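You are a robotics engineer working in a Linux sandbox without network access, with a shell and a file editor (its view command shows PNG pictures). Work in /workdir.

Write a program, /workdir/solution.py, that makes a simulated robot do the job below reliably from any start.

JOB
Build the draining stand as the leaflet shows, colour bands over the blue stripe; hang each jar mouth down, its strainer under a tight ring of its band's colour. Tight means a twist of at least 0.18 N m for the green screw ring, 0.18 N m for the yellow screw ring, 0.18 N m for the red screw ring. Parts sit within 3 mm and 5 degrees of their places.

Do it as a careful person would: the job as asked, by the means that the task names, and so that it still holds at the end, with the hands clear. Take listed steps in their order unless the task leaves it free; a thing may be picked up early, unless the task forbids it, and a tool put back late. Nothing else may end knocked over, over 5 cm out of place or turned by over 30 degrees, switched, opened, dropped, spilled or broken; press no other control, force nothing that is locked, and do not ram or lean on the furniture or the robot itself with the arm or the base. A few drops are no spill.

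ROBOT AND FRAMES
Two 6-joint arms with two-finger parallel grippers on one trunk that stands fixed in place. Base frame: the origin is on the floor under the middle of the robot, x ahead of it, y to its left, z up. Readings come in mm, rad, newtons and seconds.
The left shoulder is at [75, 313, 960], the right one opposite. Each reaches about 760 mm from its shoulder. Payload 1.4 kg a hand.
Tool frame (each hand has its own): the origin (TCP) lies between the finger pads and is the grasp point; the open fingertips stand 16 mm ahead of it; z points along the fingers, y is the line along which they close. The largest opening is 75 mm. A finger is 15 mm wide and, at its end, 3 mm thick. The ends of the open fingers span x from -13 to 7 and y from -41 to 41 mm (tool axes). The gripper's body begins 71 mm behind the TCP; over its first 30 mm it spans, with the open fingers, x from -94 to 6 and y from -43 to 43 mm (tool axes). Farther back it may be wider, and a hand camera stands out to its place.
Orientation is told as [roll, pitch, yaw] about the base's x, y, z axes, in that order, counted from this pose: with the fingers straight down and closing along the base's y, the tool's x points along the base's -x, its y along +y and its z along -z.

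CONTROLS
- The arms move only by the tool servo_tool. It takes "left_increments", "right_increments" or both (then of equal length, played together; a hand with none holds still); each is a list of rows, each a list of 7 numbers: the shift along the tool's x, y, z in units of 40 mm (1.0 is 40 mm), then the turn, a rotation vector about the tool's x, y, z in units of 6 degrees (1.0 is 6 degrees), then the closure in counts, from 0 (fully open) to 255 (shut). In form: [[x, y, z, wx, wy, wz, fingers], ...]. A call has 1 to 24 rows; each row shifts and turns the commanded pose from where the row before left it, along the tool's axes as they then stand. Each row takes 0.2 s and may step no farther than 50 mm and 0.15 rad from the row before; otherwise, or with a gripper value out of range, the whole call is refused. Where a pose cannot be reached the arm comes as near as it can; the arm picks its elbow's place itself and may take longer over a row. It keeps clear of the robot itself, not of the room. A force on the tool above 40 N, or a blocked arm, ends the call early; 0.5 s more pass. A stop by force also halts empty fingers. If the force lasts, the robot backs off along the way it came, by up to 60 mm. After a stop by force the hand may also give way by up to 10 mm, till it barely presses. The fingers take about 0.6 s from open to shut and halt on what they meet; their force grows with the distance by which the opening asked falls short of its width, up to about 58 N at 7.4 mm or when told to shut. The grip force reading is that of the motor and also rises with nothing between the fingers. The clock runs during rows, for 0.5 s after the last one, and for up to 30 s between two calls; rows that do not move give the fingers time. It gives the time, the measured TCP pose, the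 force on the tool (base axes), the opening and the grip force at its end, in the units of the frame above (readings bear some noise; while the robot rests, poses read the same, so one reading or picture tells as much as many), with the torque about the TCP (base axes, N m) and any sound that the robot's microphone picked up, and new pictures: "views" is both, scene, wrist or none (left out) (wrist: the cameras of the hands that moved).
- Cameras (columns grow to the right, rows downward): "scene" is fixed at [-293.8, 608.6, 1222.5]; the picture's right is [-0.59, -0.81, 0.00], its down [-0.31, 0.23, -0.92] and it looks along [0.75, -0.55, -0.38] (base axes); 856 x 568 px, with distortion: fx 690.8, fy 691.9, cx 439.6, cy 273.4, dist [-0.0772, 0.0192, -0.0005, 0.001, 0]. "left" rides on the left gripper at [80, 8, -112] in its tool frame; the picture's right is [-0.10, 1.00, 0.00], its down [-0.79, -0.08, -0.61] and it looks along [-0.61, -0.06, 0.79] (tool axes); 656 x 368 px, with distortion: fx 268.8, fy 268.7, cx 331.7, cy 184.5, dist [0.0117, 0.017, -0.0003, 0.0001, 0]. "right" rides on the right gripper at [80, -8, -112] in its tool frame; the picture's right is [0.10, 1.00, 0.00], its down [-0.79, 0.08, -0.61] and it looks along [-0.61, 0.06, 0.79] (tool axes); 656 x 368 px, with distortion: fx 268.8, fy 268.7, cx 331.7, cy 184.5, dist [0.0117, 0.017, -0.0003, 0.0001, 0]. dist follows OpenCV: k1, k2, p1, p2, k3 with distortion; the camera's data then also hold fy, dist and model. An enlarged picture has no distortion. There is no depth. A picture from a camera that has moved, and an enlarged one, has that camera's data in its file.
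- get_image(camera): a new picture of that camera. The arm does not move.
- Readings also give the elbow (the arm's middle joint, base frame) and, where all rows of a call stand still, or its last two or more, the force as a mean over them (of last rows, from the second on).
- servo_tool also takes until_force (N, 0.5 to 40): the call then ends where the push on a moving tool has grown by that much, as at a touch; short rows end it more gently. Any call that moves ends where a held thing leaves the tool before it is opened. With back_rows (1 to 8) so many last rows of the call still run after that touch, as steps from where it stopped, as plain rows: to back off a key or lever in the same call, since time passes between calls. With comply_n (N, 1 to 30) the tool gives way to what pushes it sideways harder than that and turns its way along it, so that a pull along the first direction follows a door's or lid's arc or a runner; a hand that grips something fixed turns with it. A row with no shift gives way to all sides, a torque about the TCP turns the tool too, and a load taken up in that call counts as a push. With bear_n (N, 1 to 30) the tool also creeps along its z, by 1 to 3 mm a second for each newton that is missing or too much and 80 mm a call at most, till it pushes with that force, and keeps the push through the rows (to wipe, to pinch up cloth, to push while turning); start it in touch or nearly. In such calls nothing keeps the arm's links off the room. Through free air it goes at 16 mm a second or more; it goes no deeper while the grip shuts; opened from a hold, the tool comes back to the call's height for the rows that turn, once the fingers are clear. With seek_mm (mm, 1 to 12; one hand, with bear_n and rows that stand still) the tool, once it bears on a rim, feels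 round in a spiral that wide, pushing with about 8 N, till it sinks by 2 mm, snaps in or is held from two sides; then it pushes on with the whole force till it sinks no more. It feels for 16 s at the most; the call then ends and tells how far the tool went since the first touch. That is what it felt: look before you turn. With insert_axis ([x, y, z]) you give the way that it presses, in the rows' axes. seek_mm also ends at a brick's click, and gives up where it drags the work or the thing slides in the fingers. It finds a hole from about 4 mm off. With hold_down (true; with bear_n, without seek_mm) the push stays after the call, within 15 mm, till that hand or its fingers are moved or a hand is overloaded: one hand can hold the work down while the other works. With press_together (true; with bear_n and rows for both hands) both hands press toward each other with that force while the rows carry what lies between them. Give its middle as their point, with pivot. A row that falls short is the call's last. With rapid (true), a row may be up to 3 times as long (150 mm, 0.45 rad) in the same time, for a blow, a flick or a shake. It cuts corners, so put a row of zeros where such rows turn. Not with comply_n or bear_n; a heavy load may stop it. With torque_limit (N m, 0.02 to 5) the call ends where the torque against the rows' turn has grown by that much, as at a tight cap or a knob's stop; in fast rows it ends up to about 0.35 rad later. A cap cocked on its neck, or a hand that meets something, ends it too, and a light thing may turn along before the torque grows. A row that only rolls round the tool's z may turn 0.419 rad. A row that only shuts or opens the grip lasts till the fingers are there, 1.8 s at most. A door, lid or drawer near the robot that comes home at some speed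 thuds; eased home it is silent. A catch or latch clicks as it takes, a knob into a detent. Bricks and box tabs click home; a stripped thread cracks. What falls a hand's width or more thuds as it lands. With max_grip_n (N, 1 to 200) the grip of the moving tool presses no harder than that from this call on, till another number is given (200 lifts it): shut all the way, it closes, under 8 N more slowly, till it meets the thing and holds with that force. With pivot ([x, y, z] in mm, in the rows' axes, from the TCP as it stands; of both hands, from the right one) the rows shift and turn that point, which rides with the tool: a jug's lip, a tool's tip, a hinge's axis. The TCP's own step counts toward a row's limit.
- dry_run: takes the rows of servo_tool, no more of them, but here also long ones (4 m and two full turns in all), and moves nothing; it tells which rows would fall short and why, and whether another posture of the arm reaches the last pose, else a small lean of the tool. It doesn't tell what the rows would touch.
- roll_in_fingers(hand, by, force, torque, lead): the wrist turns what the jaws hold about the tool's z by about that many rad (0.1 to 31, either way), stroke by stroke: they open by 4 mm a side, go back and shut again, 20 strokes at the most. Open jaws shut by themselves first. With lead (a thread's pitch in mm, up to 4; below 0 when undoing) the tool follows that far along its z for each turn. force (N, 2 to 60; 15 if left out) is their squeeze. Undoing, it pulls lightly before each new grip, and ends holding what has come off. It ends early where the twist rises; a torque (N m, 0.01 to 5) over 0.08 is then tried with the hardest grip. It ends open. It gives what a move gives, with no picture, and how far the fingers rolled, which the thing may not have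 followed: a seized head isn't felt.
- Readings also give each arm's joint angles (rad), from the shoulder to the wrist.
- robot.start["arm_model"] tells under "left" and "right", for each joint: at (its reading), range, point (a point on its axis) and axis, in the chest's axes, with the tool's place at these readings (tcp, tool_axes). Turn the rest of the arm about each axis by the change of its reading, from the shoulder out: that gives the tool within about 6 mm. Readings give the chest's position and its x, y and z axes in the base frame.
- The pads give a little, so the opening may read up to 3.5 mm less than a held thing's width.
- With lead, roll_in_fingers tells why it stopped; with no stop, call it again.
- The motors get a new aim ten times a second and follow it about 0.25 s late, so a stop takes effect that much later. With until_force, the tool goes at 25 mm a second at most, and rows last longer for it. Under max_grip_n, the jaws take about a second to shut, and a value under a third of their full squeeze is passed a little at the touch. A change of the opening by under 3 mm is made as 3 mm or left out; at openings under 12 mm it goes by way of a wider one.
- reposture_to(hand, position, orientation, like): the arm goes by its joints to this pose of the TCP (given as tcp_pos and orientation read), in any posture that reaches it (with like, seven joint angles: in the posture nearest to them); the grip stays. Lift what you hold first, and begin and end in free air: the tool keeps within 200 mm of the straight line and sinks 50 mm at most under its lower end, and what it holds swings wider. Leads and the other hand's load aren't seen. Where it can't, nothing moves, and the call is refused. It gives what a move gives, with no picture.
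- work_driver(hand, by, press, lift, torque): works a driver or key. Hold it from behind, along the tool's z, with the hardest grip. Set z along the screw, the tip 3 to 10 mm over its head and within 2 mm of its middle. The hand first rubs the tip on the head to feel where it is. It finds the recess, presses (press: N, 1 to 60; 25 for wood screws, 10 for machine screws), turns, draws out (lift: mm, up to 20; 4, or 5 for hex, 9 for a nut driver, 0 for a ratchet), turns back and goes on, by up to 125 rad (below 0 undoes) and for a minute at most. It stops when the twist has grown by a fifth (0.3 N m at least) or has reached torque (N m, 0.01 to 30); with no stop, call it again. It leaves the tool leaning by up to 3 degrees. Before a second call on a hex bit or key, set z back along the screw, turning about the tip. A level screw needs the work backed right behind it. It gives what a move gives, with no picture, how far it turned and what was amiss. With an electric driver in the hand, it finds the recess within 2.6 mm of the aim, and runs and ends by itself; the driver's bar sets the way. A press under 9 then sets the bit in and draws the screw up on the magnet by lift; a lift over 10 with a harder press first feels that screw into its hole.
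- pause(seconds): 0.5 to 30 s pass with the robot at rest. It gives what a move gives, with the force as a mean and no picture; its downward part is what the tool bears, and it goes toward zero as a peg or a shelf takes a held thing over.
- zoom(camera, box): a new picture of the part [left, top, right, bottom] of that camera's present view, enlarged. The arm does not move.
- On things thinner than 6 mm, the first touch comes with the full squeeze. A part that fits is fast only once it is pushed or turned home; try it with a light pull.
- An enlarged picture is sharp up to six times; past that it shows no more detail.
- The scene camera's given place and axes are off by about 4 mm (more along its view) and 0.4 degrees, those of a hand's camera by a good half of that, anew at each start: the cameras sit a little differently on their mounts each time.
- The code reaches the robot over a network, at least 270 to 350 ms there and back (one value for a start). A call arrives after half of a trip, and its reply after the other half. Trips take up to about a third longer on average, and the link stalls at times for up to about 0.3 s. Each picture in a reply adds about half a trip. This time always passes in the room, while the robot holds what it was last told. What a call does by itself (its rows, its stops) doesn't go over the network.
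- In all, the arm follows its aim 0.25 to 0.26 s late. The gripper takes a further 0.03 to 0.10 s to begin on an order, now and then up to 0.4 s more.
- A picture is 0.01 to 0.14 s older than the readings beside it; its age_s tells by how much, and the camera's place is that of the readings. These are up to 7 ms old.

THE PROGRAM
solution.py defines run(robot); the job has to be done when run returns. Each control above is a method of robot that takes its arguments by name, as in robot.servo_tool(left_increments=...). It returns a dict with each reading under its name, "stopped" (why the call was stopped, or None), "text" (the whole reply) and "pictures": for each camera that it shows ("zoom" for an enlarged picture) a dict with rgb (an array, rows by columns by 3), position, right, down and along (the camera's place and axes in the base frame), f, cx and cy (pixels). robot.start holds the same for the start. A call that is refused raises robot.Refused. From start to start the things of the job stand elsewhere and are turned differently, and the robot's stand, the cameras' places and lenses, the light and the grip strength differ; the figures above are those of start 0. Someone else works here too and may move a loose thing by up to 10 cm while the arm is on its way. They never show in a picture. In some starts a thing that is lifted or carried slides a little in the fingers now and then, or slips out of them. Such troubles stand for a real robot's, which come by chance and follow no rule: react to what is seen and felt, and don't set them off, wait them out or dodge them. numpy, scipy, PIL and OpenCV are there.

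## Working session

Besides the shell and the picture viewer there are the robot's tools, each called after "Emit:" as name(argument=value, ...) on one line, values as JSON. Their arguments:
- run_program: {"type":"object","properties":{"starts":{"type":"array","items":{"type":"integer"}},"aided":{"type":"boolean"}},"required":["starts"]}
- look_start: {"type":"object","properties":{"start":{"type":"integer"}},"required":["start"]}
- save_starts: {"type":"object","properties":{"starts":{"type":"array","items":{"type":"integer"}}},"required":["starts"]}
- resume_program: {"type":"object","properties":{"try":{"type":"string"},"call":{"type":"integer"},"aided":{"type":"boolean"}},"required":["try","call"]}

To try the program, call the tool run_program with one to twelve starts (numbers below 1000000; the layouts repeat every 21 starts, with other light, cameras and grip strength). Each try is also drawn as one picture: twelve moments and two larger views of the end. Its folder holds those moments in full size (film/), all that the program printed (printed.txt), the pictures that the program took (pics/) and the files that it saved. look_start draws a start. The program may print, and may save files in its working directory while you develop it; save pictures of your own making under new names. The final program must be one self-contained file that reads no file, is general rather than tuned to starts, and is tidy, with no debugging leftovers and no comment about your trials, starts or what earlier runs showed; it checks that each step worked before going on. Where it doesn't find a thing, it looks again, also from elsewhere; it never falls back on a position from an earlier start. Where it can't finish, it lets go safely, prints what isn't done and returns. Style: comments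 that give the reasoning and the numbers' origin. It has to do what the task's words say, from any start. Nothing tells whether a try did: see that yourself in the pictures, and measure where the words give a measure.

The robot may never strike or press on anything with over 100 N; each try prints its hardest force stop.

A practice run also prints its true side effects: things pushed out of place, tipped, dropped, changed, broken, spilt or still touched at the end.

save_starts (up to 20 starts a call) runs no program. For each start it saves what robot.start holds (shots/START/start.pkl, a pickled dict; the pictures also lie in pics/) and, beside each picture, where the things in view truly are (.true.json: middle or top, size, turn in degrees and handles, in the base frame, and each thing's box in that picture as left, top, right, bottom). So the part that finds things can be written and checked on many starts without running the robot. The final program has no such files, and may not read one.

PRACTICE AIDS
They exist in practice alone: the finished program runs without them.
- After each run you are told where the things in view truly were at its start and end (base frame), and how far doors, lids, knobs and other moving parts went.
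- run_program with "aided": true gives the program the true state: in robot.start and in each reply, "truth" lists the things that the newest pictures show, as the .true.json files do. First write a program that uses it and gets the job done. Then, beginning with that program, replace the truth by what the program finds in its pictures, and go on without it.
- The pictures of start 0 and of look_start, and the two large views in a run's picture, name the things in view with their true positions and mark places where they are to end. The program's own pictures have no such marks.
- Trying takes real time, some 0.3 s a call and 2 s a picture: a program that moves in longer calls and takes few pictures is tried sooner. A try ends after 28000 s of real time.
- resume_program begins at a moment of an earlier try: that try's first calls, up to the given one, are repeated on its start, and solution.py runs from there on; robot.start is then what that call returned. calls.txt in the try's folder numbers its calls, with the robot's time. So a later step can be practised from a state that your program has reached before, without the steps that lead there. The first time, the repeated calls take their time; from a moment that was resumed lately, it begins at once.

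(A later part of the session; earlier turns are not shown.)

Emit:
run_program(starts=[12,47,42,22,25,26,62,23,24,27,29,31], aided=true)

```text
start 12: the program ran to its end; ended at 1590 s after 987 calls; force stops 0; side effects: none; picture: runs/029_start12/film.png
truly, at the start (base frame, mm): drip dish middle [454.0, 142.0, 746.0], turned -82.0 degrees; holed bar middle [464.0, 542.0, 765.0], turned 2.0 degrees; stand leg middle [558.0, 436.0, 785.0], turned -88.0 degrees; stand leg middle [561.0, 376.0, 785.0], turned -88.0 degrees; sprouting jar middle [640.0, -217.0, 786.0], turned 10.0 degrees; mesh strainer middle [548.0, -169.0, 751.0], turned 87.0 degrees; sprouting jar middle [413.0, -382.0, 762.0], turned -9.0 degrees; mesh strainer middle [657.0, -361.0, 741.0], turned -99.0 degrees; sprouting jar middle [546.0, -75.0, 796.0], turned 52.0 degrees; mesh strainer middle [302.0, -143.0, 749.0], turned 155.0 degrees; green screw ring middle [330.0, 332.0, 751.0], turned 28.0 degrees; yellow screw ring middle [368.0, 428.0, 753.0], turned -88.0 degrees; red screw ring middle [458.0, 432.0, 753.0], turned -88.0 degrees; draining stand parts board middle [467.0, 462.0, 748.0], turned -88.0 degrees; draining stand parts board middle [457.0, -170.0, 740.0], turned -91.0 degrees; napkin middle [631.0, -443.0, 757.0], its own corners [[739.0, -446.0, 741.0], [641.0, -408.0, 735.0], [521.0, -418.0, 736.0], [611.0, -502.0, 736.0]], 16% lying open
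truly, at the end (base frame, mm): drip dish middle [454.0, 142.0, 746.0], turned -82.0 degrees; holed bar middle [455.0, 142.0, 811.0], turned -82.0 degrees; stand leg middle [471.0, 19.0, 780.0], turned -82.0 degrees; stand leg middle [439.0, 265.0, 780.0], turned -82.0 degrees; sprouting jar middle [446.0, 215.0, 848.0], turned -29.0 degrees; mesh strainer middle [465.0, 69.0, 801.0], turned 110.0 degrees; sprouting jar middle [465.0, 68.0, 848.0], turned 75.0 degrees; mesh strainer middle [446.0, 215.0, 801.0], turned 139.0 degrees; sprouting jar middle [456.0, 142.0, 848.0], turned -122.0 degrees; mesh strainer middle [456.0, 142.0, 801.0], turned -143.0 degrees; green screw ring middle [446.0, 215.0, 800.0], turned 1.0 degrees; yellow screw ring middle [456.0, 142.0, 800.0], turned -56.0 degrees; red screw ring middle [465.0, 68.0, 800.0], turned 12.0 degrees; draining stand parts board middle [467.0, 462.0, 748.0], turned -88.0 degrees
END [] 986 calls

start 47: the program ran to its end; ended at 1720 s after 1023 calls; force stops 0; side effects: none; picture: runs/029_start47/film.png
truly, at the start (base frame, mm): drip dish middle [407.0, 94.0, 746.0], turned -81.0 degrees; holed bar middle [403.0, 501.0, 765.0], turned 0.0 degrees; stand leg middle [493.0, 391.0, 785.0], turned -90.0 degrees; stand leg middle [493.0, 331.0, 785.0], turned -90.0 degrees; sprouting jar middle [508.0, -36.0, 763.0], turned 173.0 degrees; mesh strainer middle [480.0, -245.0, 751.0], turned 1.0 degrees; sprouting jar middle [279.0, -20.0, 762.0], turned 177.0 degrees; mesh strainer middle [590.0, -200.0, 741.0], turned 72.0 degrees; sprouting jar middle [425.0, -344.0, 796.0], turned 95.0 degrees; mesh strainer middle [665.0, -277.0, 741.0], turned -61.0 degrees; green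 screw ring middle [309.0, 322.0, 753.0], turned -64.0 degrees; yellow screw ring middle [303.0, 391.0, 753.0], turned -90.0 degrees; red screw ring middle [393.0, 391.0, 753.0], turned -90.0 degrees; napkin middle [581.0, -494.0, 757.0], its own corners [[689.0, -496.0, 741.0], [591.0, -458.0, 735.0], [471.0, -468.0, 736.0], [560.0, -552.0, 736.0]], 16% lying open; draining stand parts board middle [403.0, 421.0, 748.0], turned -90.0 degrees; draining stand parts board middle [394.0, -232.0, 740.0], turned -94.0 degrees
truly, at the end (base frame, mm): drip dish middle [407.0, 94.0, 746.0], turned -81.0 degrees; holed bar middle [408.0, 94.0, 811.0], turned -81.0 degrees; stand leg middle [426.0, -28.0, 780.0], turned -81.0 degrees; stand leg middle [388.0, 217.0, 780.0], turned -81.0 degrees; sprouting jar middle [397.0, 166.0, 848.0], turned 17.0 degrees; mesh strainer middle [420.0, 21.0, 801.0], turned -80.0 degrees; sprouting jar middle [420.0, 20.0, 848.0], turned -112.0 degrees; mesh strainer middle [409.0, 94.0, 801.0], turned 86.0 degrees; sprouting jar middle [408.0, 93.0, 848.0], turned 52.0 degrees; mesh strainer middle [398.0, 165.0, 801.0], turned 163.0 degrees; green screw ring middle [397.0, 166.0, 800.0], turned 10.0 degrees; yellow screw ring middle [408.0, 93.0, 800.0], turned -89.0 degrees; red screw ring middle [420.0, 20.0, 800.0], turned 25.0 degrees; draining stand parts board middle [403.0, 421.0, 748.0], turned -90.0 degrees; draining stand parts board middle [394.0, -232.0, 740.0], turned -94.0 degrees
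END [] 1022 calls

start 42: the program ran to its end; ended at 1722 s after 1092 calls; force stops 0; side effects: none; picture: runs/029_start42/film.png
truly, at the start (base frame, mm): drip dish middle [540.0, 90.0, 746.0], turned -90.0 degrees; holed bar middle [513.0, 490.0, 765.0], turned -2.0 degrees; stand leg middle [599.0, 377.0, 785.0], turned -92.0 degrees; stand leg middle [597.0, 317.0, 785.0], turned -92.0 degrees; sprouting jar middle [425.0, 72.0, 786.0], turned -129.0 degrees; mesh strainer middle [556.0, -284.0, 751.0], turned -175.0 degrees; sprouting jar middle [646.0, -256.0, 796.0], turned 46.0 degrees; mesh strainer middle [781.0, -371.0, 741.0], turned 47.0 degrees; sprouting jar middle [644.0, -43.0, 762.0], turned 4.0 degrees; mesh strainer middle [430.0, -220.0, 751.0], turned -97.0 degrees; green screw ring middle [341.0, 226.0, 743.0], turned -156.0 degrees; yellow screw ring middle [409.0, 383.0, 753.0], turned -92.0 degrees; red screw ring middle [499.0, 380.0, 753.0], turned -92.0 degrees; draining stand parts board middle [508.0, -246.0, 740.0], turned -88.0 degrees; draining stand parts board middle [510.0, 410.0, 748.0], turned -92.0 degrees
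truly, at the end (base frame, mm): drip dish middle [540.0, 90.0, 746.0], turned -90.0 degrees; holed bar middle [541.0, 89.0, 811.0], turned -90.0 degrees; stand leg middle [540.0, -34.0, 780.0], turned -90.0 degrees; stand leg middle [540.0, 214.0, 780.0], turned -90.0 degrees; sprouting jar middle [542.0, 15.0, 848.0], turned 120.0 degrees; mesh strainer middle [542.0, 89.0, 801.0], turned 82.0 degrees; sprouting jar middle [540.0, 162.0, 848.0], turned -76.0 degrees; mesh strainer middle [541.0, 162.0, 801.0], turned 22.0 degrees; sprouting jar middle [542.0, 89.0, 848.0], turned -175.0 degrees; mesh strainer middle [542.0, 15.0, 801.0], turned 35.0 degrees; green screw ring middle [540.0, 162.0, 800.0], turned -46.0 degrees; yellow screw ring middle [542.0, 89.0, 800.0], turned -8.0 degrees; red screw ring middle [542.0, 15.0, 800.0], turned 38.0 degrees; draining stand parts board middle [510.0, 410.0, 748.0], turned -92.0 degrees
clear_site: the jar has slid in the fingers
hang_jar: the strainer is out of reach
END [] 1091 calls

start 22: the program ran to its end; ended at 1576 s after 945 calls; force stops 0; side effects: none; picture: runs/029_start22/film.png
truly, at the start (base frame, mm): drip dish middle [403.0, 39.0, 746.0], turned -90.0 degrees; holed bar middle [406.0, 437.0, 765.0], turned 1.0 degrees; stand leg middle [498.0, 329.0, 785.0], turned -89.0 degrees; stand leg middle [499.0, 269.0, 785.0], turned -89.0 degrees; sprouting jar middle [592.0, -356.0, 786.0], turned 91.0 degrees; mesh strainer middle [267.0, -58.0, 741.0], turned 14.0 degrees; sprouting jar middle [519.0, -199.0, 796.0], turned -54.0 degrees; mesh strainer middle [303.0, 98.0, 741.0], turned 176.0 degrees; sprouting jar middle [448.0, -374.0, 796.0], turned -58.0 degrees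; mesh strainer middle [304.0, -335.0, 751.0], turned 14.0 degrees; green screw ring middle [264.0, 252.0, 753.0], turned 32.0 degrees; yellow screw ring middle [308.0, 325.0, 753.0], turned -89.0 degrees; red screw ring middle [398.0, 327.0, 753.0], turned -89.0 degrees; draining stand parts board middle [404.0, -282.0, 740.0], turned -92.0 degrees; draining stand parts board middle [407.0, 357.0, 748.0], turned -89.0 degrees
truly, at the end (base frame, mm): drip dish middle [403.0, 39.0, 746.0], turned -90.0 degrees; holed bar middle [403.0, 39.0, 811.0], turned -90.0 degrees; stand leg middle [403.0, -85.0, 780.0], turned -90.0 degrees; stand leg middle [404.0, 163.0, 780.0], turned -90.0 degrees; sprouting jar middle [402.0, 112.0, 848.0], turned -32.0 degrees; mesh strainer middle [404.0, 38.0, 801.0], turned 106.0 degrees; sprouting jar middle [404.0, 38.0, 848.0], turned 116.0 degrees; mesh strainer middle [402.0, 112.0, 801.0], turned 92.0 degrees; sprouting jar middle [403.0, -35.0, 848.0], turned -124.0 degrees; mesh strainer middle [402.0, -34.0, 801.0], turned -104.0 degrees; green screw ring middle [402.0, 112.0, 800.0], turned 99.0 degrees; yellow screw ring middle [404.0, 38.0, 800.0], turned 16.0 degrees; red screw ring middle [403.0, -35.0, 800.0], turned 76.0 degrees; draining stand parts board middle [407.0, 357.0, 748.0], turned -89.0 degrees; draining stand parts board middle [404.0, -282.0, 740.0], turned -92.0 degrees
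END [] 944 calls

start 25: the program ran to its end; ended at 1492 s after 918 calls; force stops 0; side effects: none; picture: runs/029_start25/film.png
truly, at the start (base frame, mm): drip dish middle [407.0, 143.0, 746.0], turned -100.0 degrees; holed bar middle [410.0, 530.0, 765.0], turned 0.0 degrees; stand leg middle [500.0, 420.0, 785.0], turned -90.0 degrees; stand leg middle [500.0, 360.0, 785.0], turned -90.0 degrees; sprouting jar middle [552.0, 212.0, 786.0], turned 34.0 degrees; mesh strainer middle [273.0, -58.0, 751.0], turned 131.0 degrees; sprouting jar middle [392.0, -89.0, 796.0], turned -151.0 degrees; mesh strainer middle [436.0, -373.0, 741.0], turned -150.0 degrees; sprouting jar middle [290.0, -132.0, 796.0], turned 175.0 degrees; mesh strainer middle [296.0, -228.0, 751.0], turned -143.0 degrees; green screw ring middle [538.0, 307.0, 751.0], turned 63.0 degrees; yellow screw ring middle [310.0, 420.0, 753.0], turned -90.0 degrees; red screw ring middle [400.0, 420.0, 753.0], turned -90.0 degrees; draining stand parts board middle [410.0, -170.0, 740.0], turned -90.0 degrees; draining stand parts board middle [410.0, 450.0, 748.0], turned -90.0 degrees
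truly, at the end (base frame, mm): drip dish middle [407.0, 143.0, 746.0], turned -100.0 degrees; holed bar middle [408.0, 143.0, 811.0], turned -100.0 degrees; stand leg middle [429.0, 265.0, 780.0], turned -100.0 degrees; stand leg middle [386.0, 21.0, 780.0], turned -100.0 degrees; sprouting jar middle [422.0, 215.0, 848.0], turned 111.0 degrees; mesh strainer middle [422.0, 214.0, 801.0], turned 61.0 degrees; sprouting jar middle [396.0, 70.0, 848.0], turned 17.0 degrees; mesh strainer middle [396.0, 71.0, 801.0], turned -139.0 degrees; sprouting jar middle [409.0, 143.0, 848.0], turned -100.0 degrees; mesh strainer middle [410.0, 143.0, 801.0], turned 96.0 degrees; green screw ring middle [422.0, 215.0, 800.0], turned 104.0 degrees; yellow screw ring middle [409.0, 143.0, 800.0], turned -18.0 degrees; red screw ring middle [396.0, 70.0, 800.0], turned 64.0 degrees; draining stand parts board middle [410.0, 450.0, 748.0], turned -90.0 degrees; draining stand parts board middle [410.0, -170.0, 740.0], turned -90.0 degrees
END [] 917 calls

start 26: the program ran to its end; ended at 1647 s after 1032 calls; force stops 0; side effects: none; picture: runs/029_start26/film.png
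truly, at the start (base frame, mm): drip dish middle [407.0, 94.0, 746.0], turned -81.0 degrees; holed bar middle [403.0, 501.0, 765.0], turned 0.0 degrees; stand leg middle [493.0, 391.0, 785.0], turned -90.0 degrees; stand leg middle [493.0, 331.0, 785.0], turned -90.0 degrees; sprouting jar middle [508.0, -36.0, 763.0], turned 173.0 degrees; mesh strainer middle [480.0, -245.0, 751.0], turned 1.0 degrees; sprouting jar middle [279.0, -20.0, 762.0], turned 177.0 degrees; mesh strainer middle [590.0, -200.0, 741.0], turned 72.0 degrees; sprouting jar middle [425.0, -344.0, 796.0], turned 95.0 degrees; mesh strainer middle [665.0, -277.0, 741.0], turned -61.0 degrees; green screw ring middle [309.0, 322.0, 753.0], turned -64.0 degrees; yellow screw ring middle [303.0, 391.0, 753.0], turned -90.0 degrees; red screw ring middle [393.0, 391.0, 753.0], turned -90.0 degrees; napkin middle [581.0, -494.0, 757.0], its own corners [[689.0, -496.0, 741.0], [591.0, -458.0, 735.0], [471.0, -468.0, 736.0], [560.0, -552.0, 736.0]], 16% lying open; draining stand parts board middle [403.0, 421.0, 748.0], turned -90.0 degrees; draining stand parts board middle [394.0, -232.0, 740.0], turned -94.0 degrees
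truly, at the end (base frame, mm): drip dish middle [407.0, 94.0, 746.0], turned -81.0 degrees; holed bar middle [407.0, 94.0, 811.0], turned -81.0 degrees; stand leg middle [425.0, -28.0, 780.0], turned -81.0 degrees; stand leg middle [388.0, 217.0, 780.0], turned -81.0 degrees; sprouting jar middle [395.0, 166.0, 848.0], turned 37.0 degrees; mesh strainer middle [420.0, 21.0, 801.0], turned 155.0 degrees; sprouting jar middle [419.0, 21.0, 848.0], turned -36.0 degrees; mesh strainer middle [408.0, 93.0, 801.0], turned 96.0 degrees; sprouting jar middle [407.0, 93.0, 848.0], turned -96.0 degrees; mesh strainer middle [396.0, 166.0, 801.0], turned 154.0 degrees; green screw ring middle [395.0, 166.0, 800.0], turned -4.0 degrees; yellow screw ring middle [407.0, 93.0, 800.0], turned -11.0 degrees; red screw ring middle [419.0, 21.0, 800.0], turned -2.0 degrees; draining stand parts board middle [403.0, 421.0, 748.0], turned -90.0 degrees; draining stand parts board middle [394.0, -232.0, 740.0], turned -94.0 degrees
END [] 1031 calls

start 62: the program ran to its end; ended at 1689 s after 997 calls; force stops 0; side effects: none; picture: runs/029_start62/film.png
truly, at the start (base frame, mm): drip dish middle [420.0, 42.0, 746.0], turned -94.0 degrees; holed bar middle [412.0, 442.0, 765.0], turned 0.0 degrees; stand leg middle [502.0, 332.0, 785.0], turned -90.0 degrees; stand leg middle [502.0, 272.0, 785.0], turned -90.0 degrees; sprouting jar middle [628.0, -367.0, 762.0], turned 105.0 degrees; mesh strainer middle [260.0, -5.0, 741.0], turned 33.0 degrees; sprouting jar middle [490.0, -375.0, 796.0], turned -9.0 degrees; mesh strainer middle [281.0, -359.0, 751.0], turned -128.0 degrees; sprouting jar middle [258.0, -214.0, 796.0], turned 7.0 degrees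; mesh strainer middle [409.0, -416.0, 751.0], turned -179.0 degrees; green screw ring middle [306.0, 101.0, 743.0], turned 51.0 degrees; yellow screw ring middle [312.0, 331.0, 753.0], turned -90.0 degrees; red screw ring middle [402.0, 332.0, 753.0], turned -90.0 degrees; draining stand parts board middle [396.0, -287.0, 740.0], turned -84.0 degrees; draining stand parts board middle [412.0, 362.0, 748.0], turned -90.0 degrees
truly, at the end (base frame, mm): drip dish middle [420.0, 42.0, 746.0], turned -94.0 degrees; holed bar middle [421.0, 41.0, 811.0], turned -94.0 degrees; stand leg middle [411.0, -82.0, 780.0], turned -94.0 degrees; stand leg middle [430.0, 165.0, 780.0], turned -94.0 degrees; sprouting jar middle [428.0, 115.0, 848.0], turned -139.0 degrees; mesh strainer middle [423.0, 41.0, 801.0], turned -132.0 degrees; sprouting jar middle [422.0, 41.0, 848.0], turned -162.0 degrees; mesh strainer middle [417.0, -33.0, 801.0], turned -16.0 degrees; sprouting jar middle [416.0, -33.0, 848.0], turned -93.0 degrees; mesh strainer middle [428.0, 115.0, 801.0], turned -82.0 degrees; green screw ring middle [428.0, 115.0, 800.0], turned 98.0 degrees; yellow screw ring middle [422.0, 41.0, 800.0], turned -22.0 degrees; red screw ring middle [416.0, -33.0, 800.0], turned -129.0 degrees; draining stand parts board middle [412.0, 362.0, 748.0], turned -90.0 degrees; draining stand parts board middle [396.0, -287.0, 740.0], turned -84.0 degrees
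END [] 996 calls

start 23: the program ran to its end; ended at 1467 s after 906 calls; force stops 0; side effects: none; picture: runs/029_start23/film.png
truly, at the start (base frame, mm): drip dish middle [440.0, 140.0, 746.0], turned -90.0 degrees; holed bar middle [410.0, 530.0, 765.0], turned 0.0 degrees; stand leg middle [500.0, 420.0, 785.0], turned -90.0 degrees; stand leg middle [500.0, 360.0, 785.0], turned -90.0 degrees; sprouting jar middle [311.0, 2.0, 786.0], turned -45.0 degrees; mesh strainer middle [609.0, -340.0, 741.0], turned -36.0 degrees; sprouting jar middle [349.0, -224.0, 796.0], turned -131.0 degrees; mesh strainer middle [336.0, -358.0, 741.0], turned 51.0 degrees; sprouting jar middle [349.0, -92.0, 796.0], turned -95.0 degrees; mesh strainer middle [570.0, -200.0, 747.0], turned 47.0 degrees; green screw ring middle [263.0, 268.0, 743.0], turned 54.0 degrees; yellow screw ring middle [310.0, 420.0, 753.0], turned -90.0 degrees; red screw ring middle [400.0, 420.0, 753.0], turned -90.0 degrees; draining stand parts board middle [410.0, -170.0, 740.0], turned -90.0 degrees; draining stand parts board middle [410.0, 450.0, 748.0], turned -90.0 degrees; draining stand leaflet middle [730.0, 180.0, 868.0], turned -78.0 degrees
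truly, at the end (base frame, mm): drip dish middle [440.0, 140.0, 746.0], turned -90.0 degrees; holed bar middle [440.0, 140.0, 811.0], turned -90.0 degrees; stand leg middle [440.0, 16.0, 780.0], turned -90.0 degrees; stand leg middle [440.0, 264.0, 780.0], turned -90.0 degrees; sprouting jar middle [441.0, 213.0, 848.0], turned 179.0 degrees; mesh strainer middle [442.0, 213.0, 801.0], turned 39.0 degrees; sprouting jar middle [440.0, 64.0, 848.0], turned -32.0 degrees; mesh strainer middle [440.0, 65.0, 801.0], turned 112.0 degrees; sprouting jar middle [441.0, 139.0, 848.0], turned -173.0 degrees; mesh strainer middle [442.0, 140.0, 801.0], turned 22.0 degrees; green screw ring middle [441.0, 213.0, 800.0], turned 172.0 degrees; yellow screw ring middle [441.0, 139.0, 800.0], turned 89.0 degrees; red screw ring middle [440.0, 64.0, 800.0], turned 135.0 degrees; draining stand parts board middle [410.0, 450.0, 748.0], turned -90.0 degrees; draining stand parts board middle [410.0, -170.0, 740.0], turned -90.0 degrees
END [] 905 calls

start 24: the program ran to its end; ended at 2284 s after 1254 calls; force stops 0; side effects: jr jar0 on the floor; picture: runs/029_start24/film.png
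truly, at the start (base frame, mm): drip dish middle [497.0, 35.0, 746.0], turned -89.0 degrees; holed bar middle [458.0, 458.0, 765.0], turned 1.0 degrees; stand leg middle [550.0, 350.0, 785.0], turned -89.0 degrees; sprouting jar middle [670.0, -147.0, 781.0], turned -87.0 degrees; mesh strainer middle [313.0, -134.0, 751.0], turned -162.0 degrees; sprouting jar middle [414.0, -180.0, 796.0], turned -110.0 degrees; mesh strainer middle [557.0, -333.0, 751.0], turned 102.0 degrees; sprouting jar middle [544.0, -446.0, 786.0], turned -117.0 degrees; mesh strainer middle [620.0, -284.0, 747.0], turned -79.0 degrees; green screw ring middle [377.0, 8.0, 743.0], turned 178.0 degrees; yellow screw ring middle [360.0, 346.0, 753.0], turned -89.0 degrees; red screw ring middle [450.0, 348.0, 753.0], turned -89.0 degrees; draining stand parts board middle [459.0, -260.0, 740.0], turned -90.0 degrees; napkin middle [632.0, -543.0, 757.0], its own corners [[739.0, -546.0, 741.0], [641.0, -508.0, 735.0], [521.0, -518.0, 736.0], [611.0, -602.0, 736.0]], 16% lying open; draining stand parts board middle [459.0, 378.0, 748.0], turned -89.0 degrees
truly, at the end (base frame, mm): drip dish middle [497.0, 35.0, 746.0], turned -89.0 degrees; holed bar middle [498.0, 35.0, 811.0], turned -89.0 degrees; stand leg middle [500.0, -89.0, 780.0], turned -89.0 degrees; stand leg middle [495.0, 159.0, 780.0], turned -89.0 degrees; sprouting jar middle [341.0, 35.0, 28.0], turned -66.0 degrees; mesh strainer middle [500.0, -40.0, 801.0], turned 137.0 degrees; sprouting jar middle [499.0, -40.0, 848.0], turned 158.0 degrees; mesh strainer middle [499.0, 33.0, 801.0], turned -11.0 degrees; sprouting jar middle [498.0, 34.0, 848.0], turned 68.0 degrees; mesh strainer middle [408.0, -301.0, 751.0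], turned -49.0 degrees; green screw ring middle [415.0, 39.0, 743.0], turned 151.0 degrees; yellow screw ring middle [498.0, 34.0, 800.0], turned 37.0 degrees; red screw ring middle [499.0, -40.0, 800.0], turned -22.0 degrees; draining stand parts board middle [459.0, 378.0, 748.0], turned -89.0 degrees; draining stand parts board middle [459.0, -260.0, 740.0], turned -90.0 degrees
truly, parts that move: pizza box right lid wing turns from 90 (shut) to 0 (open) degrees: 0 at the start, 0 to 0 on the way, 0 at the end
hang_jar: the strainer isn't where it was
hang_jar: the jar has moved
hang_jar: the jar isn't where it was
hang_jar: no jar can be found
hang_jar: no jar can be found
hang_jar: no jar can be found
END ['the green jar'] 1253 calls

start 27: the program ran to its end; ended at 1705 s after 1030 calls; force stops 0; side effects: none; picture: runs/029_start27/film.png
truly, at the start (base frame, mm): drip dish middle [525.0, 186.0, 746.0], turned -96.0 degrees; holed bar middle [511.0, 606.0, 765.0], turned 2.0 degrees; stand leg middle [605.0, 499.0, 785.0], turned -88.0 degrees; stand leg middle [607.0, 439.0, 785.0], turned -88.0 degrees; sprouting jar middle [534.0, -172.0, 796.0], turned 81.0 degrees; mesh strainer middle [654.0, 109.0, 741.0], turned -56.0 degrees; sprouting jar middle [364.0, -262.0, 796.0], turned 98.0 degrees; mesh strainer middle [655.0, -183.0, 748.0], turned -1.0 degrees; sprouting jar middle [550.0, -340.0, 762.0], turned -177.0 degrees; mesh strainer middle [505.0, -364.0, 741.0], turned 66.0 degrees; green screw ring middle [370.0, 226.0, 743.0], turned -117.0 degrees; yellow screw ring middle [415.0, 493.0, 753.0], turned -88.0 degrees; red screw ring middle [505.0, 496.0, 753.0], turned -88.0 degrees; draining stand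 parts board middle [514.0, 526.0, 748.0], turned -88.0 degrees; draining stand parts board middle [492.0, -135.0, 740.0], turned -84.0 degrees; napkin middle [681.0, -393.0, 757.0], its own corners [[789.0, -396.0, 741.0], [691.0, -358.0, 735.0], [571.0, -368.0, 736.0], [661.0, -452.0, 736.0]], 16% lying open
truly, at the end (base frame, mm): drip dish middle [525.0, 186.0, 746.0], turned -96.0 degrees; holed bar middle [525.0, 186.0, 811.0], turned -96.0 degrees; stand leg middle [512.0, 63.0, 780.0], turned -96.0 degrees; stand leg middle [538.0, 310.0, 780.0], turned -96.0 degrees; sprouting jar middle [526.0, 185.0, 848.0], turned -74.0 degrees; mesh strainer middle [519.0, 112.0, 801.0], turned -21.0 degrees; sprouting jar middle [518.0, 112.0, 848.0], turned 101.0 degrees; mesh strainer middle [533.0, 259.0, 801.0], turned 141.0 degrees; sprouting jar middle [532.0, 259.0, 848.0], turned -45.0 degrees; mesh strainer middle [526.0, 185.0, 801.0], turned 72.0 degrees; green screw ring middle [532.0, 259.0, 800.0], turned -172.0 degrees; yellow screw ring middle [526.0, 185.0, 800.0], turned 38.0 degrees; red screw ring middle [518.0, 112.0, 800.0], turned 47.0 degrees; draining stand parts board middle [514.0, 526.0, 748.0], turned -88.0 degrees
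END [] 1029 calls

start 29: the program ran to its end; ended at 1722 s after 1029 calls; force stops 0; side effects: none; picture: runs/029_start29/film.png
truly, at the start (base frame, mm): drip dish middle [538.0, 43.0, 746.0], turned -93.0 degrees; holed bar middle [511.0, 448.0, 765.0], turned 1.0 degrees; stand leg middle [604.0, 340.0, 785.0], turned -89.0 degrees; stand leg middle [605.0, 280.0, 785.0], turned -89.0 degrees; sprouting jar middle [639.0, -201.0, 796.0], turned 98.0 degrees; mesh strainer middle [358.0, -262.0, 751.0], turned 42.0 degrees; sprouting jar middle [413.0, -53.0, 786.0], turned -115.0 degrees; mesh strainer middle [360.0, 86.0, 741.0], turned -154.0 degrees; sprouting jar middle [387.0, -153.0, 796.0], turned -128.0 degrees; mesh strainer middle [456.0, -226.0, 751.0], turned -91.0 degrees; green screw ring middle [419.0, 165.0, 743.0], turned 0.0 degrees; yellow screw ring middle [414.0, 335.0, 753.0], turned -89.0 degrees; red screw ring middle [504.0, 337.0, 753.0], turned -89.0 degrees; draining stand parts board middle [513.0, 368.0, 748.0], turned -89.0 degrees; draining stand parts board middle [497.0, -268.0, 740.0], turned -95.0 degrees
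truly, at the end (base frame, mm): drip dish middle [538.0, 43.0, 746.0], turned -93.0 degrees; holed bar middle [538.0, 43.0, 811.0], turned -93.0 degrees; stand leg middle [531.0, -81.0, 780.0], turned -93.0 degrees; stand leg middle [546.0, 166.0, 780.0], turned -93.0 degrees; sprouting jar middle [541.0, 117.0, 848.0], turned -147.0 degrees; mesh strainer middle [534.0, -31.0, 801.0], turned -99.0 degrees; sprouting jar middle [534.0, -31.0, 848.0], turned 3.0 degrees; mesh strainer middle [542.0, 117.0, 801.0], turned -35.0 degrees; sprouting jar middle [537.0, 42.0, 848.0], turned -80.0 degrees; mesh strainer middle [538.0, 42.0, 801.0], turned -121.0 degrees; green screw ring middle [541.0, 117.0, 800.0], turned 122.0 degrees; yellow screw ring middle [537.0, 42.0, 800.0], turned -144.0 degrees; red screw ring middle [534.0, -31.0, 800.0], turned -1.0 degrees; draining stand parts board middle [513.0, 368.0, 748.0], turned -89.0 degrees; draining stand parts board middle [497.0, -268.0, 740.0], turned -95.0 degrees
/workdir/dev/src/90_handling.py:247: RuntimeWarning: invalid value encountered in arccos
  self.trace("pick", arm.hand, thing.kind, grip.widths, grip.costs, np.degrees(np.arccos(-aimed[2, 2])))
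END [] 1028 calls

start 31: the program ran to its end; ended at 1530 s after 949 calls; force stops 0; side effects: none; picture: runs/029_start31/film.png
truly, at the start (base frame, mm): drip dish middle [472.0, 40.0, 746.0], turned -96.0 degrees; holed bar middle [456.0, 425.0, 765.0], turned -1.0 degrees; stand leg middle [544.0, 313.0, 785.0], turned -91.0 degrees; stand leg middle [542.0, 253.0, 785.0], turned -91.0 degrees; sprouting jar middle [309.0, -14.0, 786.0], turned 170.0 degrees; mesh strainer middle [331.0, 70.0, 741.0], turned 148.0 degrees; sprouting jar middle [603.0, -108.0, 786.0], turned -147.0 degrees; mesh strainer middle [403.0, -204.0, 751.0], turned 105.0 degrees; sprouting jar middle [446.0, -384.0, 796.0], turned -76.0 degrees; mesh strainer middle [738.0, -368.0, 741.0], turned -96.0 degrees; green screw ring middle [507.0, 503.0, 743.0], turned -174.0 degrees; yellow screw ring middle [354.0, 317.0, 753.0], turned -91.0 degrees; red screw ring middle [444.0, 315.0, 753.0], turned -91.0 degrees; draining stand parts board middle [454.0, 345.0, 748.0], turned -91.0 degrees; draining stand parts board middle [446.0, -269.0, 740.0], turned -93.0 degrees; napkin middle [632.0, -543.0, 757.0], its own corners [[739.0, -546.0, 741.0], [641.0, -508.0, 735.0], [521.0, -518.0, 736.0], [611.0, -602.0, 736.0]], 16% lying open
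truly, at the end (base frame, mm): drip dish middle [472.0, 40.0, 746.0], turned -96.0 degrees; holed bar middle [473.0, 39.0, 811.0], turned -96.0 degrees; stand leg middle [461.0, -83.0, 780.0], turned -96.0 degrees; stand leg middle [485.0, 163.0, 780.0], turned -96.0 degrees; sprouting jar middle [467.0, -35.0, 848.0], turned -89.0 degrees; mesh strainer middle [467.0, -35.0, 801.0], turned -119.0 degrees; sprouting jar middle [481.0, 112.0, 848.0], turned -168.0 degrees; mesh strainer middle [475.0, 39.0, 801.0], turned -79.0 degrees; sprouting jar middle [474.0, 39.0, 848.0], turned 96.0 degrees; mesh strainer middle [482.0, 112.0, 801.0], turned 117.0 degrees; green screw ring middle [481.0, 112.0, 800.0], turned 73.0 degrees; yellow screw ring middle [474.0, 39.0, 800.0], turned -58.0 degrees; red screw ring middle [467.0, -35.0, 800.0], turned 38.0 degrees; draining stand parts board middle [454.0, 345.0, 748.0], turned -91.0 degrees; draining stand parts board middle [446.0, -269.0, 740.0], turned -93.0 degrees
END [] 948 calls
```

```bash
cd /workdir/runs/029_start24; grep -n "XX\|!!" say.txt | head -20; n=$(grep -n "XX" say.txt | head -1 | cut -d: -f1); sed -n "$((n-45)),$((n+50))p" say.txt | cut -c1-230
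```

```text
141:[455 792s] XX pick Lost("the strainer isn't where it was")
261:[842 1441s] XX put Mishap('the jar has moved')
297:[948 1577s] XX put Lost("the jar isn't where it was")
300:   !! 956 ['heard: thud, thud']
323:[1056 1829s] XX cap_jar Missing('no jar can be found')
349:[1137 2033s] XX cap_jar Missing('no jar can be found')
375:[1213 2213s] XX cap_jar Missing('no jar can be found')
[294 535s] measure r:ring 91 97% (0.0 -0.4 c0)  wob [ 0.  0. -0.  0.  0.  0.]
[308 560s] recognise ring [ 414. -178.  847.] merit 1.02 [-0.1  0.5 -0.2  0.  -0.2  0.2]
[310 562s] measure r:ring 91 96% (0.0 0.0 c0)  wob [ 0.  -0.1 -0.   0.   0.   0. ]
[323 584s] recognise capped jar held merit 0.73 [ 0.3 -0.2 -1.  -0.   0.7  0. ]
[323 584s] >> hand_over right capped jar 
[323 584s] handover [ 44.29  30.26 100.6   -4.06 -30.08 -86.94] 0.452053213495367 [0.09 0.99 0.1 ] [ -0.16  -1.77 -32.2 ]
[331 606s] recognise capped jar held merit 0.73 [ 1.  -0.3 -1.4  0.2  0.9  0.4]
[334 609s] measure r:capp 204 68% (0.1 -0.3 c0) l:capp 191 10% (0.1 1.0 c1)  wob [ 0.4  0.1 -0.2  0.  -0.  -0. ] [-0.4 -0.1  0.2 -0.   0.  -0. ]
[338 613s] measure r:capp 204 66% (0.0 -0.1 c0) l:capp 205 34% (0.0 0.3 c1)  wob [ 0.2 -0.  -0.   0.1 -0.  -0. ] [-0.2  0.   0.  -0.1  0.  -0. ]
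[353 632s] tight 115.0 [0.38 0.29]
[353 632s] >> withdraw right
[357 639s] >> put capped jar 
[365 660s] recognise capped jar held merit 0.75 [-1.2  0.  -2.2 -0.1 -0.4 -0.4]
[365 660s] recognise bar [501.  39. 810.] merit 0.85 [-0.9 -0.8 -0.   0.  -0.  -0.1]
[368 663s] measure l:capp 176 31% (0.2 1.0 c2) r:capp 63 6% (0.3 0.9 c2) r:bar 132 50% (0.0 0.1 c0)  wob [-0.1  0.2  0.4 -0.   0.   0. ] [ 0.1 -0.2 -0.5 -0.  -0.  -0. ]
[368 663s] off [   0.4   -4.9 -105.7   -1.    -1.6   -0.3]
[377 674s] measure l:capp 118 52% (0.4 1.6 c11) r:capp 175 9% (0.0 0.1 c1) r:bar 83 23% (0.1 -0.2 c0)  wob [ 0.1  0.2  0.2  0.1  0.  -0. ] [-0.  -0.2 -0.4 -0.1 -0.  -0. ]
[377 674s] off [ -0.6  -0.2 -26.3  -1.4  -1.4   0.2]
[389 690s] short 0.3286164882481444
[396 696s] recognise capped jar [502. -37. 848.] merit 0.60 [ 0.6  0.2 -1.5  0.3 -0.5 -0.3]
[399 699s] measure l:capp 89 40% (0.5 0.3 c7) r:capp 169 55% (0.1 0.7 c2) r:bar 144 90% (0.0 0.0 c0)  wob [ 0.   0.2  0.   0.1 -0.1 -0. ] [ 0.1 -0.2  0.2 -0.   0.1 -0. ]
[399 699s] placed [-1.5 -1.2  1.5 -0.5  0.3 -0.1]
[399 699s] >> hang_jar yellow
[399 699s] saved 0399_hang_jar
[399 699s] >> cap_jar yellow
[399 699s] >> put jar 
[399 699s] >> pick right jar jar
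[399 699s] pick right jar 56.0 0.34027478586573146 18.008008465180527
[403 714s] recognise jar [ 550. -445.  786.] merit 0.66 [-1.6 -0.2 -0.2 -0.   0.  -0.4]
[405 716s] measure r:jar 263 37% (0.1 0.1 c5)  wob [-0.   0.   0.  -0.1 -0.1 -0. ]
[414 730s] recognise jar held merit 0.80 [-0.5  0.3 -0.7 -0.2 -0.4 -0. ]
[418 741s] recognise jar held merit 0.79 [-0.5  0.1 -0.6 -0.  -0.5 -0.1]
[420 743s] measure r:jar 223 59% (0.0 -0.1 c0)  wob [0. 0. 0. 0. 0. 0.]
[420 743s] off [ -0.5   2.1 -67.7  -0.2   0.1   0.6]
[424 748s] measure r:jar 223 59% (0.1 -0.0 c1)  wob [0. 0. 0. 0. 0. 0.]
[424 748s] off [  0.4  -0.2 -15.7   0.1   0.1  -0.4]
[432 759s] short 0.1764730575514477
[438 766s] recognise jar [335. -60. 786.] merit 0.59 [ 1.7 -0.2 -0.4 -0.  -0.   0.2]
[440 768s] measure r:jar 270 56% (0.1 0.3 c10)  wob [ 0.   0.   0.1  0.2 -0.   0. ]
[440 768s] placed [-1.5  0.5  0.   0.  -0.  -0. ]
[440 768s] >> put strainer 
[440 768s] >> pick right strainer strainer
[440 768s] pick right strainer 38 0.49027527705965535 5.999588121080748
[444 777s] recognise strainer [ 562. -332.  752.] merit 1.00 [-1.4 -1.   0.  -0.  -0.  -0. ]
[446 779s] measure r:stra 94 70% (0.1 -1.5 c2)  wob [ 0.  -0.  -0.1 -0.  -0.   0. ]
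[455 792s] XX pick Lost("the strainer isn't where it was")
[455 792s] >> recover the strainer isn't where it was
[460 800s] >> views_of  
[467 813s] recognise strainer [ 560. -333.  752.] merit 0.16 [ 1.2  0.8  0.  -0.   0.   0.1]
[467 813s] >> find_again strainer
[467 813s] >> hunt strainer steel  
[467 813s] >> views_of  
[475 830s] >> views_of   
[481 841s] seek strainer 0.66 [ 519. -263.  752.] [(0.87, array([ 518., -261.,  751.]))]
[481 841s] >> hang_jar yellow
[481 841s] saved 0481_hang_jar
[481 841s] >> cap_jar yellow
[481 841s] >> put strainer 
[481 841s] >> pick right strainer strainer
[481 841s] pick right strainer 38 0.47143605848644676 8.537736462515939e-07
[487 862s] recognise strainer [ 518. -261.  752.] merit 0.92 [0.8 0.5 1.  0.  0.1 0.4]
[489 864s] measure r:stra 89 73% (0.1 0.9 c0)  wob [-0.  0.  0.  0.  0.  0.]
[498 878s] recognise strainer held merit 0.91 [ 1.2  0.6 -2.   0.1  0.7 -0.4]
[505 895s] recognise strainer held merit 0.85 [ 0.2  0.2  0.1 -0.  -0.9  0. ]
[505 895s] recognise jar [337. -60. 786.] merit 0.63 [-1.8  0.5  0.1  0.   0.  -0. ]
[508 898s] measure r:stra 44 80% (0.4 2.1 c1) r:jar 249 60% (0.1 1.9 c13) l:stra 55 20% (0.0 -0.2 c0) l:jar 226 18% (0.2 1.4 c10)  wob [-0.3 -0.1  0.2  0.1 -0.2  0. ] [ 0.3  0.1  0.2  0.2 -0.   0. ]
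[508 898s] off [ -1.1   4.1 -64.8  -0.3   0.7   0.2]
[512 903s] measure r:stra 65 82% (0.1 1.0 c0) r:jar 209 51% (0.2 1.2 c9) l:stra 49 27% (0.1 1.0 c0) l:jar 224 24% (0.1 1.0 c7)  wob [-0.3 -0.1  0.1 -0.  -0.2  0. ] [0.3 0.1 0.2 0.2 0.  0. ]
[512 903s] off [  0.1  -0.3 -27.8  -0.6   0.5  -0.1]
[518 911s] short 3.2878655003887616
[525 918s] recognise strainer [335. -59. 832.] merit 0.74 [ 0.2 -1.3 -0.1 -0.5 -1.6 -0.1]
[528 921s] measure r:stra 88 41% (0.3 -0.8 c2) r:jar 177 42% (0.2 1.4 c3) l:stra 81 23% (0.1 -0.3 c0) l:jar 163 24% (0.1 0.8 c1)  wob [-0.4 -0.1 -0.1  0.  -0.   0. ] [ 0.3  0.3 -0.2  0.   0.1  0. ]
[528 921s] placed [ 0.2  0.4  0.3 -0.1  0.1  0.1]
[528 921s] >> put ring 
[528 921s] >> pick left ring ring
[528 921s] pick left ring 46 0.7074048705200828 12.000053992522949
[534 939s] recognise ring [362. 350. 753.] merit 0.94 [ 0.3  1.   0.1  0.  -0.   0. ]
[536 942s] measure l:ring 92 38% (0.0 -0.0 c1)  wob [-0.  -0.3 -0.1  0.   0.   0. ]
[543 952s] recognise ring held merit 0.80 [ 0.5 -0.3 -0.3  0.   0.4 -0. ]
[550 968s] recognise ring held merit 0.76 [ 0.8 -0.1 -1.1 -0.   0.7 -0.1]
[550 968s] recognise jar [336. -60. 786.] merit 0.46 [ 0.6  0.9  0.1  0.  -0.  -0.1]
[550 968s] recognise strainer [335. -60. 832.] merit 0.85 [-0.3  1.1  0.6  0.1  0.   0. ]
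[553 971s] measure l:ring 38 97% (0.0 -0.4 c0) l:jar 152 50% (0.3 2.4 c34) l:stra 85 81% (0.1 -0.1 c0) r:ring 8 12% (0.3 -0.6 c0) r:jar 142 9% (1.0 -0.9 c11) r:stra 82 7% (0.2 -1.1 c1)  wob [-0.   0.4 -0.  -0.2 -0.  -0. ] [-0.  -0
[553 971s] off [ -2.3  -3.2 -66.5   0.1  -0.1  -0.5]
[561 980s] measure l:ring 73 96% (0.0 -0.0 c0) l:jar 123 47% (0.2 1.2 c3) l:stra 49 69% (0.2 -0.4 c1) r:ring 47 6% (0.1 -1.3 c0) r:jar 119 17% (0.7 -0.6 c5) r:stra 45 13% (0.1 -0.5 c1)  wob [-0.1  0.3  0.3 -0.1 -0.1  0. ] [ 0.  -0
[561 980s] off [ -0.1   0.8 -23.   -0.2  -0.   -0.4]
[574 1004s] short 0.9680766136461898
[581 1012s] recognise ring [336. -59. 839.] merit 0.87 [-2.6 11.3 -0.  -0.   0.   6. ]
[581 1012s] recognise jar [336. -59. 786.] merit 0.53 [-1.6 11.5 -0.2  0.   0.   0.3]
[581 1012s] recognise ring [331. -36. 839.] merit 0.87 [  1.7 -11.4  -0.   -0.    0.    1.8]
[584 1015s] measure l:ring 91 37% (0.2 1.3 c2) l:jar 124 35% (0.2 -0.1 c5) l:stra 18 44% (2.8 -1.2 c54) r:ring 93 11% (0.2 -2.0 c2) r:jar 88 19% (0.5 2.3 c4) r:stra 16 12% (1.5 0.7 c12)  wob [-0.4  0.1 -0.2  0.  -0.1  0. ] [ 0.4 -
[584 1015s] placed [ 0.5 -0.1 -0.7  0.  -0.1 -8. ]
[584 1015s] >> start_thread jar strainer ring
[589 1028s] recognise ring [333. -48. 840.] merit 0.95 [-0.7 -1.4 -1.  -0.1  0.2 -0.2]
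[591 1030s] measure r:ring 91 96% (0.0 -0.2 c0)  wob [ 0.  0. -0.  0.  0.  0.]
[602 1052s] recognise ring [330. -49. 838.] merit 0.94 [ 0.4  0.9  0.1 -0.2 -0.1  0.1]
```

```bash
cd /workdir/runs; for d in 029_*; do echo $d $(grep -c XX $d/say.txt) $(grep -h "stripe" $d/say.txt | cut -c1-60 | tr '\n' ' ') $(grep -h END $d/say.txt); grep -h "XX" $d/say.txt | cut -c1-120 | head -4; done
```

```text
029_start12 0 [986 1589s] END [] cpu 121
029_start22 0 [26 100s] stripe [0. 0.47] [32 113s] stripe [0. 0.47] [38 124s] stripe [0. 0.95] [944 1575s] END [] cpu 124
029_start23 0 [26 98s] stripe [0. 1.15] [905 1466s] END [] cpu 117
029_start24 6 [1253 2283s] END ['the green jar'] cpu 207
[455 792s] XX pick Lost("the strainer isn't where it was")
[842 1441s] XX put Mishap('the jar has moved')
[948 1577s] XX put Lost("the jar isn't where it was")
[1056 1829s] XX cap_jar Missing('no jar can be found')
029_start25 0 [917 1491s] END [] cpu 120
029_start26 0 [26 100s] stripe [0. 0.59] [32 115s] stripe [-0.2 0.59] [38 130s] stripe [-0.2 1.79] [1031 1646s] END [] cpu 131
029_start27 0 [1029 1705s] END [] cpu 115
029_start29 0 [1028 1722s] END [] cpu 130
029_start31 0 [948 1529s] END [] cpu 111
029_start42 2 [1091 1722s] END [] cpu 140
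[60 174s] XX put Mishap('the jar has slid in the fingers')
[817 1301s] XX draw_in Misjudged('the strainer is out of reach')
029_start47 0 [26 102s] stripe [0. 0.45] [32 118s] stripe [-0.2 0.45] [38 134s] stripe [-0.2 1.31] [1022 1720s] END [] cpu 121
029_start62 0 [996 1688s] END [] cpu 124
```

```bash
cd /workdir/runs/029_start24; grep -n "stock" say.txt | cut -c1-600; sed -n "235,325p" say.txt | cut -c1-200
```

```text
1:[20 59s] stock [('dish', 'whi', [501, 39, 735]), ('bar', 'woo', [460, 462, 765]), ('ring', 'gre', [381, 11, 743]), ('ring', 'yel', [362, 350, 753]), ('ring', 'red', [453, 352, 753]), ('leg', 'woo', [553, 354, 786]), ('leg', 'woo', [554, 294, 785]), ('jar', 'jad', [418, -178, 796]), ('jar', 'jad', [551, -445, 786]), ('stra', 'ste', [563, -332, 752]), ('stra', 'ste', [316, -132, 752])] {}
[747 1285s] measure r:jar 284 37% (0.0 -0.0 c3)  wob [-0.   0.  -0.   0.1  0.  -0. ]
[759 1303s] recognise jar held merit 0.65 [ 0.4 -0.3  0.9  0.1 -0.2 -0. ]
[763 1316s] recognise jar held merit 0.76 [ 0.3 -0.6  0.8  0.1  0.4 -0.2]
[765 1318s] measure r:jar 182 49% (0.1 0.1 c0)  wob [0. 0. 0. 0. 0. 0.]
[765 1318s] off [ -0.5   3.1 -62.4   0.9  -0.5   0.6]
[768 1322s] measure r:jar 190 47% (0.0 0.2 c0)  wob [0. 0. 0. 0. 0. 0.]
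[768 1322s] off [ -0.1   0.1 -15.7   0.4   0.7   0.1]
[776 1332s] short 0.09070707023772684
[782 1339s] recognise jar [335. -60. 786.] merit 0.66 [ 1.4 -0.3 -0.1 -0.  -0.   0. ]
[784 1341s] measure r:jar 178 30% (0.2 -0.2 c4)  wob [0.  0.  0.2 0.1 0.1 0. ]
[784 1341s] placed [-1.1  0.6  0.   0.   0.   0. ]
[784 1341s] >> put strainer 
[784 1341s] >> pick right strainer strainer
[784 1341s] pick right strainer 38 0.7557431080159825 28.452338206625182
[790 1357s] recognise strainer [ 624. -283.  748.] merit 0.56 [ 0.4  0.2 -2.5  0.1 -0.9 -0.5]
[793 1360s] measure r:stra 97 23% (0.1 -1.8 c1) l:stra 62 8% (0.1 -0.4 c0)  wob [ 0.3  0.4  0.1  0.  -0.  -0. ] [-0.3 -0.4 -0.1 -0.   0.  -0.1]
[806 1379s] recognise strainer held merit 0.97 [-0.7 -0.6 -1.9 -0.1  2.2  0. ]
[814 1402s] recognise strainer held merit 0.85 [-0.1  0.  -0.6  0.  -2.1 -0.1]
[814 1402s] recognise jar [336. -61. 786.] merit 0.56 [-0.2  0.1  0.   0.  -0.   0. ]
[817 1405s] measure r:jar 111 66% (0.3 -0.7 c5) l:stra 56 77% (0.1 0.6 c0) l:jar 258 33% (0.4 -0.0 c33)  wob [-0.  -0.1  0.1  0.1  0.   0. ] [ 0.1  0.1 -0.  -0.2 -0.1  0. ]
[817 1405s] off [ -1.6   3.5 -64.7  -0.8  -0.3   0.2]
[824 1413s] measure r:stra 90 81% (0.0 -1.5 c2) r:jar 132 56% (0.1 0.0 c1) l:stra 67 13% (0.1 0.8 c2) l:jar 221 30% (0.2 1.4 c22)  wob [-0.2  0.1  0.   0.   0.   0. ] [ 0.2  0.1  0.1 -0.2 -0.   0. ]
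[824 1413s] off [  1.5  -0.1 -26.6  -1.3  -0.1  -0.6]
[836 1435s] short 7.938720649217885
[842 1441s] recognise strainer held merit 0.83 [ 0.4 -0.  -0.2  0.1 -0.1  0.1]
[842 1441s] recognise jar [336. -61. 786.] merit 0.55 [14.1 -5.4 -8.  -3.7 -0.8  1.9]
[842 1441s] XX put Mishap('the jar has moved')
[842 1441s] >> recover the jar has moved
[845 1446s] >> hang_jar green
[845 1446s] saved 0845_hang_jar
[845 1446s] >> cap_jar green
[845 1446s] >> put strainer 
[851 1460s] recognise strainer held merit 0.84 [ 0.6  0.  -0.4  0.   0.  -0. ]
[851 1460s] recognise jar [350. -66. 778.] merit 0.57 [ 0.4  0.7  0.   1.7 -0.4  0.1]
[854 1462s] measure r:jar 107 20% (1.2 -0.9 c13) l:stra 56 46% (0.2 -0.1 c1) l:jar 280 36% (0.1 -2.2 c2)  wob [-0.1  0.2  0.1  0.  -0.1  0. ] [ 0.1 -0.2 -0.  -0.   0.1  0. ]
[854 1462s] off [  0.8  -0.4 -67.9   1.4  -0.6   0.9]
[858 1466s] measure r:stra 90 81% (0.0 -0.3 c0) r:jar 133 12% (0.6 -1.2 c3) l:stra 71 49% (0.1 -0.5 c1) l:jar 231 40% (0.6 -1.7 c108)  wob [-0.2 -0.1 -0.2 -0.   0.1 -0. ] [-0.1  0.1 -0.3 -0.1 -0.2 -0.
[858 1466s] off [  0.9  -1.  -25.4   0.7   0.2  -1.7]
[867 1479s] short 18.51307849510988
[873 1484s] recognise strainer held merit 0.82 [ 0.1 -0.6  0.1 -0.3  0.4 -0.6]
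[873 1484s] recognise jar [351. -65. 778.] merit 0.59 [ 0.4  0.9 -0.3  1.5  0.5 -0.6]
[876 1487s] measure r:jar 97 15% (1.2 0.2 c2) l:stra 62 44% (0.1 1.0 c0) l:jar 276 36% (0.1 -3.0 c3)  wob [ 0.2  0.3  0.1  0.  -0.  -0. ] [-0.2 -0.3 -0.1 -0.   0.  -0. ]
[876 1487s] off [  3.   -3.  -65.8   0.4   2.    0.8]
[882 1494s] measure r:stra 90 87% (0.2 -0.6 c2) r:jar 134 11% (0.4 1.9 c35) l:stra 71 32% (0.4 1.1 c5) l:jar 240 28% (0.3 -3.4 c11)  wob [ 0.4  0.2  0.1  0.  -0.1 -0. ] [-0.2 -0.2 -0.1 -0.   0.1 -0. ]
[882 1494s] off [  0.4   0.5 -25.4   0.1   0.1  -0.8]
[891 1506s] short 19.94169217118133
[897 1512s] recognise strainer held merit 0.81 [ 0.5 -0.2 -0.5  0.   0.4 -0.4]
[897 1512s] recognise jar [349. -65. 777.] merit 0.57 [ 1.7  0.1  0.7 -0.2 -0.8  0.1]
[900 1514s] measure r:jar 110 16% (0.8 -0.3 c2) l:stra 60 88% (0.1 0.2 c0) l:jar 274 51% (0.1 -1.2 c1)  wob [-0.   0.2  0.1 -0.   0.  -0. ] [ 0.  -0.2 -0.1  0.  -0.   0. ]
[900 1514s] off [  3.   -0.3 -62.6  -1.   -0.5   0.7]
[907 1522s] measure r:stra 90 82% (0.0 -0.9 c1) r:jar 145 8% (0.8 -0.9 c9) l:stra 72 79% (0.2 -0.4 c2) l:jar 244 63% (0.1 -1.1 c1)  wob [ 0.3 -0.4 -1.  -0.   0.1  0. ] [-0.1  0.1 -0.4 -0.  -0.1 -0. ]
[907 1522s] off [ -2.3   2.4 -23.7  -0.2  -0.3  -0. ]
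[916 1534s] short 16.432335148391076
[922 1540s] recognise strainer held merit 0.82 [ 0.5 -0.2 -0.5 -0.   0.3  0.1]
[922 1540s] recognise jar [350. -63. 780.] merit 0.57 [ 0.5  0.4  0.5 -0.  -0.9  0. ]
[925 1543s] measure r:jar 87 9% (0.3 1.1 c4) l:stra 63 27% (0.1 1.6 c1) l:jar 278 64% (0.0 -2.6 c2)  wob [ 0.1  0.3  0.7  0.   0.  -0. ] [-0.1 -0.2 -0.2  0.  -0.  -0. ]
[925 1543s] off [  0.8  -2.6 -66.6  -1.1   0.3  -1.6]
[930 1548s] measure r:stra 90 86% (0.2 -0.7 c2) r:jar 139 4% (0.8 0.4 c12) l:stra 72 39% (0.5 -1.3 c7) l:jar 243 31% (0.3 -1.3 c7)  wob [ 0.4 -0.2 -0.9 -0.  -0.1 -0. ] [-0.2  0.1 -0.2 -0.   0.1 -0. ]
[930 1548s] off [  1.2   1.8 -25.9  -0.7   0.2   1.6]
[942 1571s] short 13.28908919723142
[948 1577s] recognise strainer held merit 0.81 [ 0.4 -0.1 -0.2 -0.1  0.6 -0. ]
[948 1577s] recognise jar [349. -62. 780.] merit 0.31 [  8.1 -18.9   7.7  -7.7  -7.8  -1.1]
[948 1577s] XX put Lost("the jar isn't where it was")
[948 1577s] >> recover the jar isn't where it was
[951 1582s] >> views_of  
   !! 956 ['heard: thud, thud']
[957 1592s] recognise jar [349. -62. 780.] merit 0.29 [ -4.4 -17.5   0.    0.   -0.    0.1]
[957 1592s] >> find_again jar
[957 1592s] >> hunt jar jade  
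[957 1592s] >> views_of  
[963 1608s] >> views_of  
[969 1620s] >> views_of  
[975 1634s] >> views_of  
[981 1649s] >> views_of  
[988 1668s] >> hang_jar green
[988 1668s] saved 0988_hang_jar
[988 1668s] >> cap_jar green
[988 1668s] >> hunt jar jade  
[988 1668s] >> views_of  
[996 1690s] >> views_of  
[1002 1701s] >> views_of  
[1008 1714s] >> views_of  
[1015 1731s] >> views_of  
[1021 1744s] >> views_of  
[1029 1767s] >> views_of  
[1037 1789s] >> views_of  
[1043 1802s] >> views_of  
[1050 1818s] >> views_of  
[1056 1829s] XX cap_jar Missing('no jar can be found')
[1056 1829s] >> recover no jar can be found
[1059 1834s] >> inspect
```

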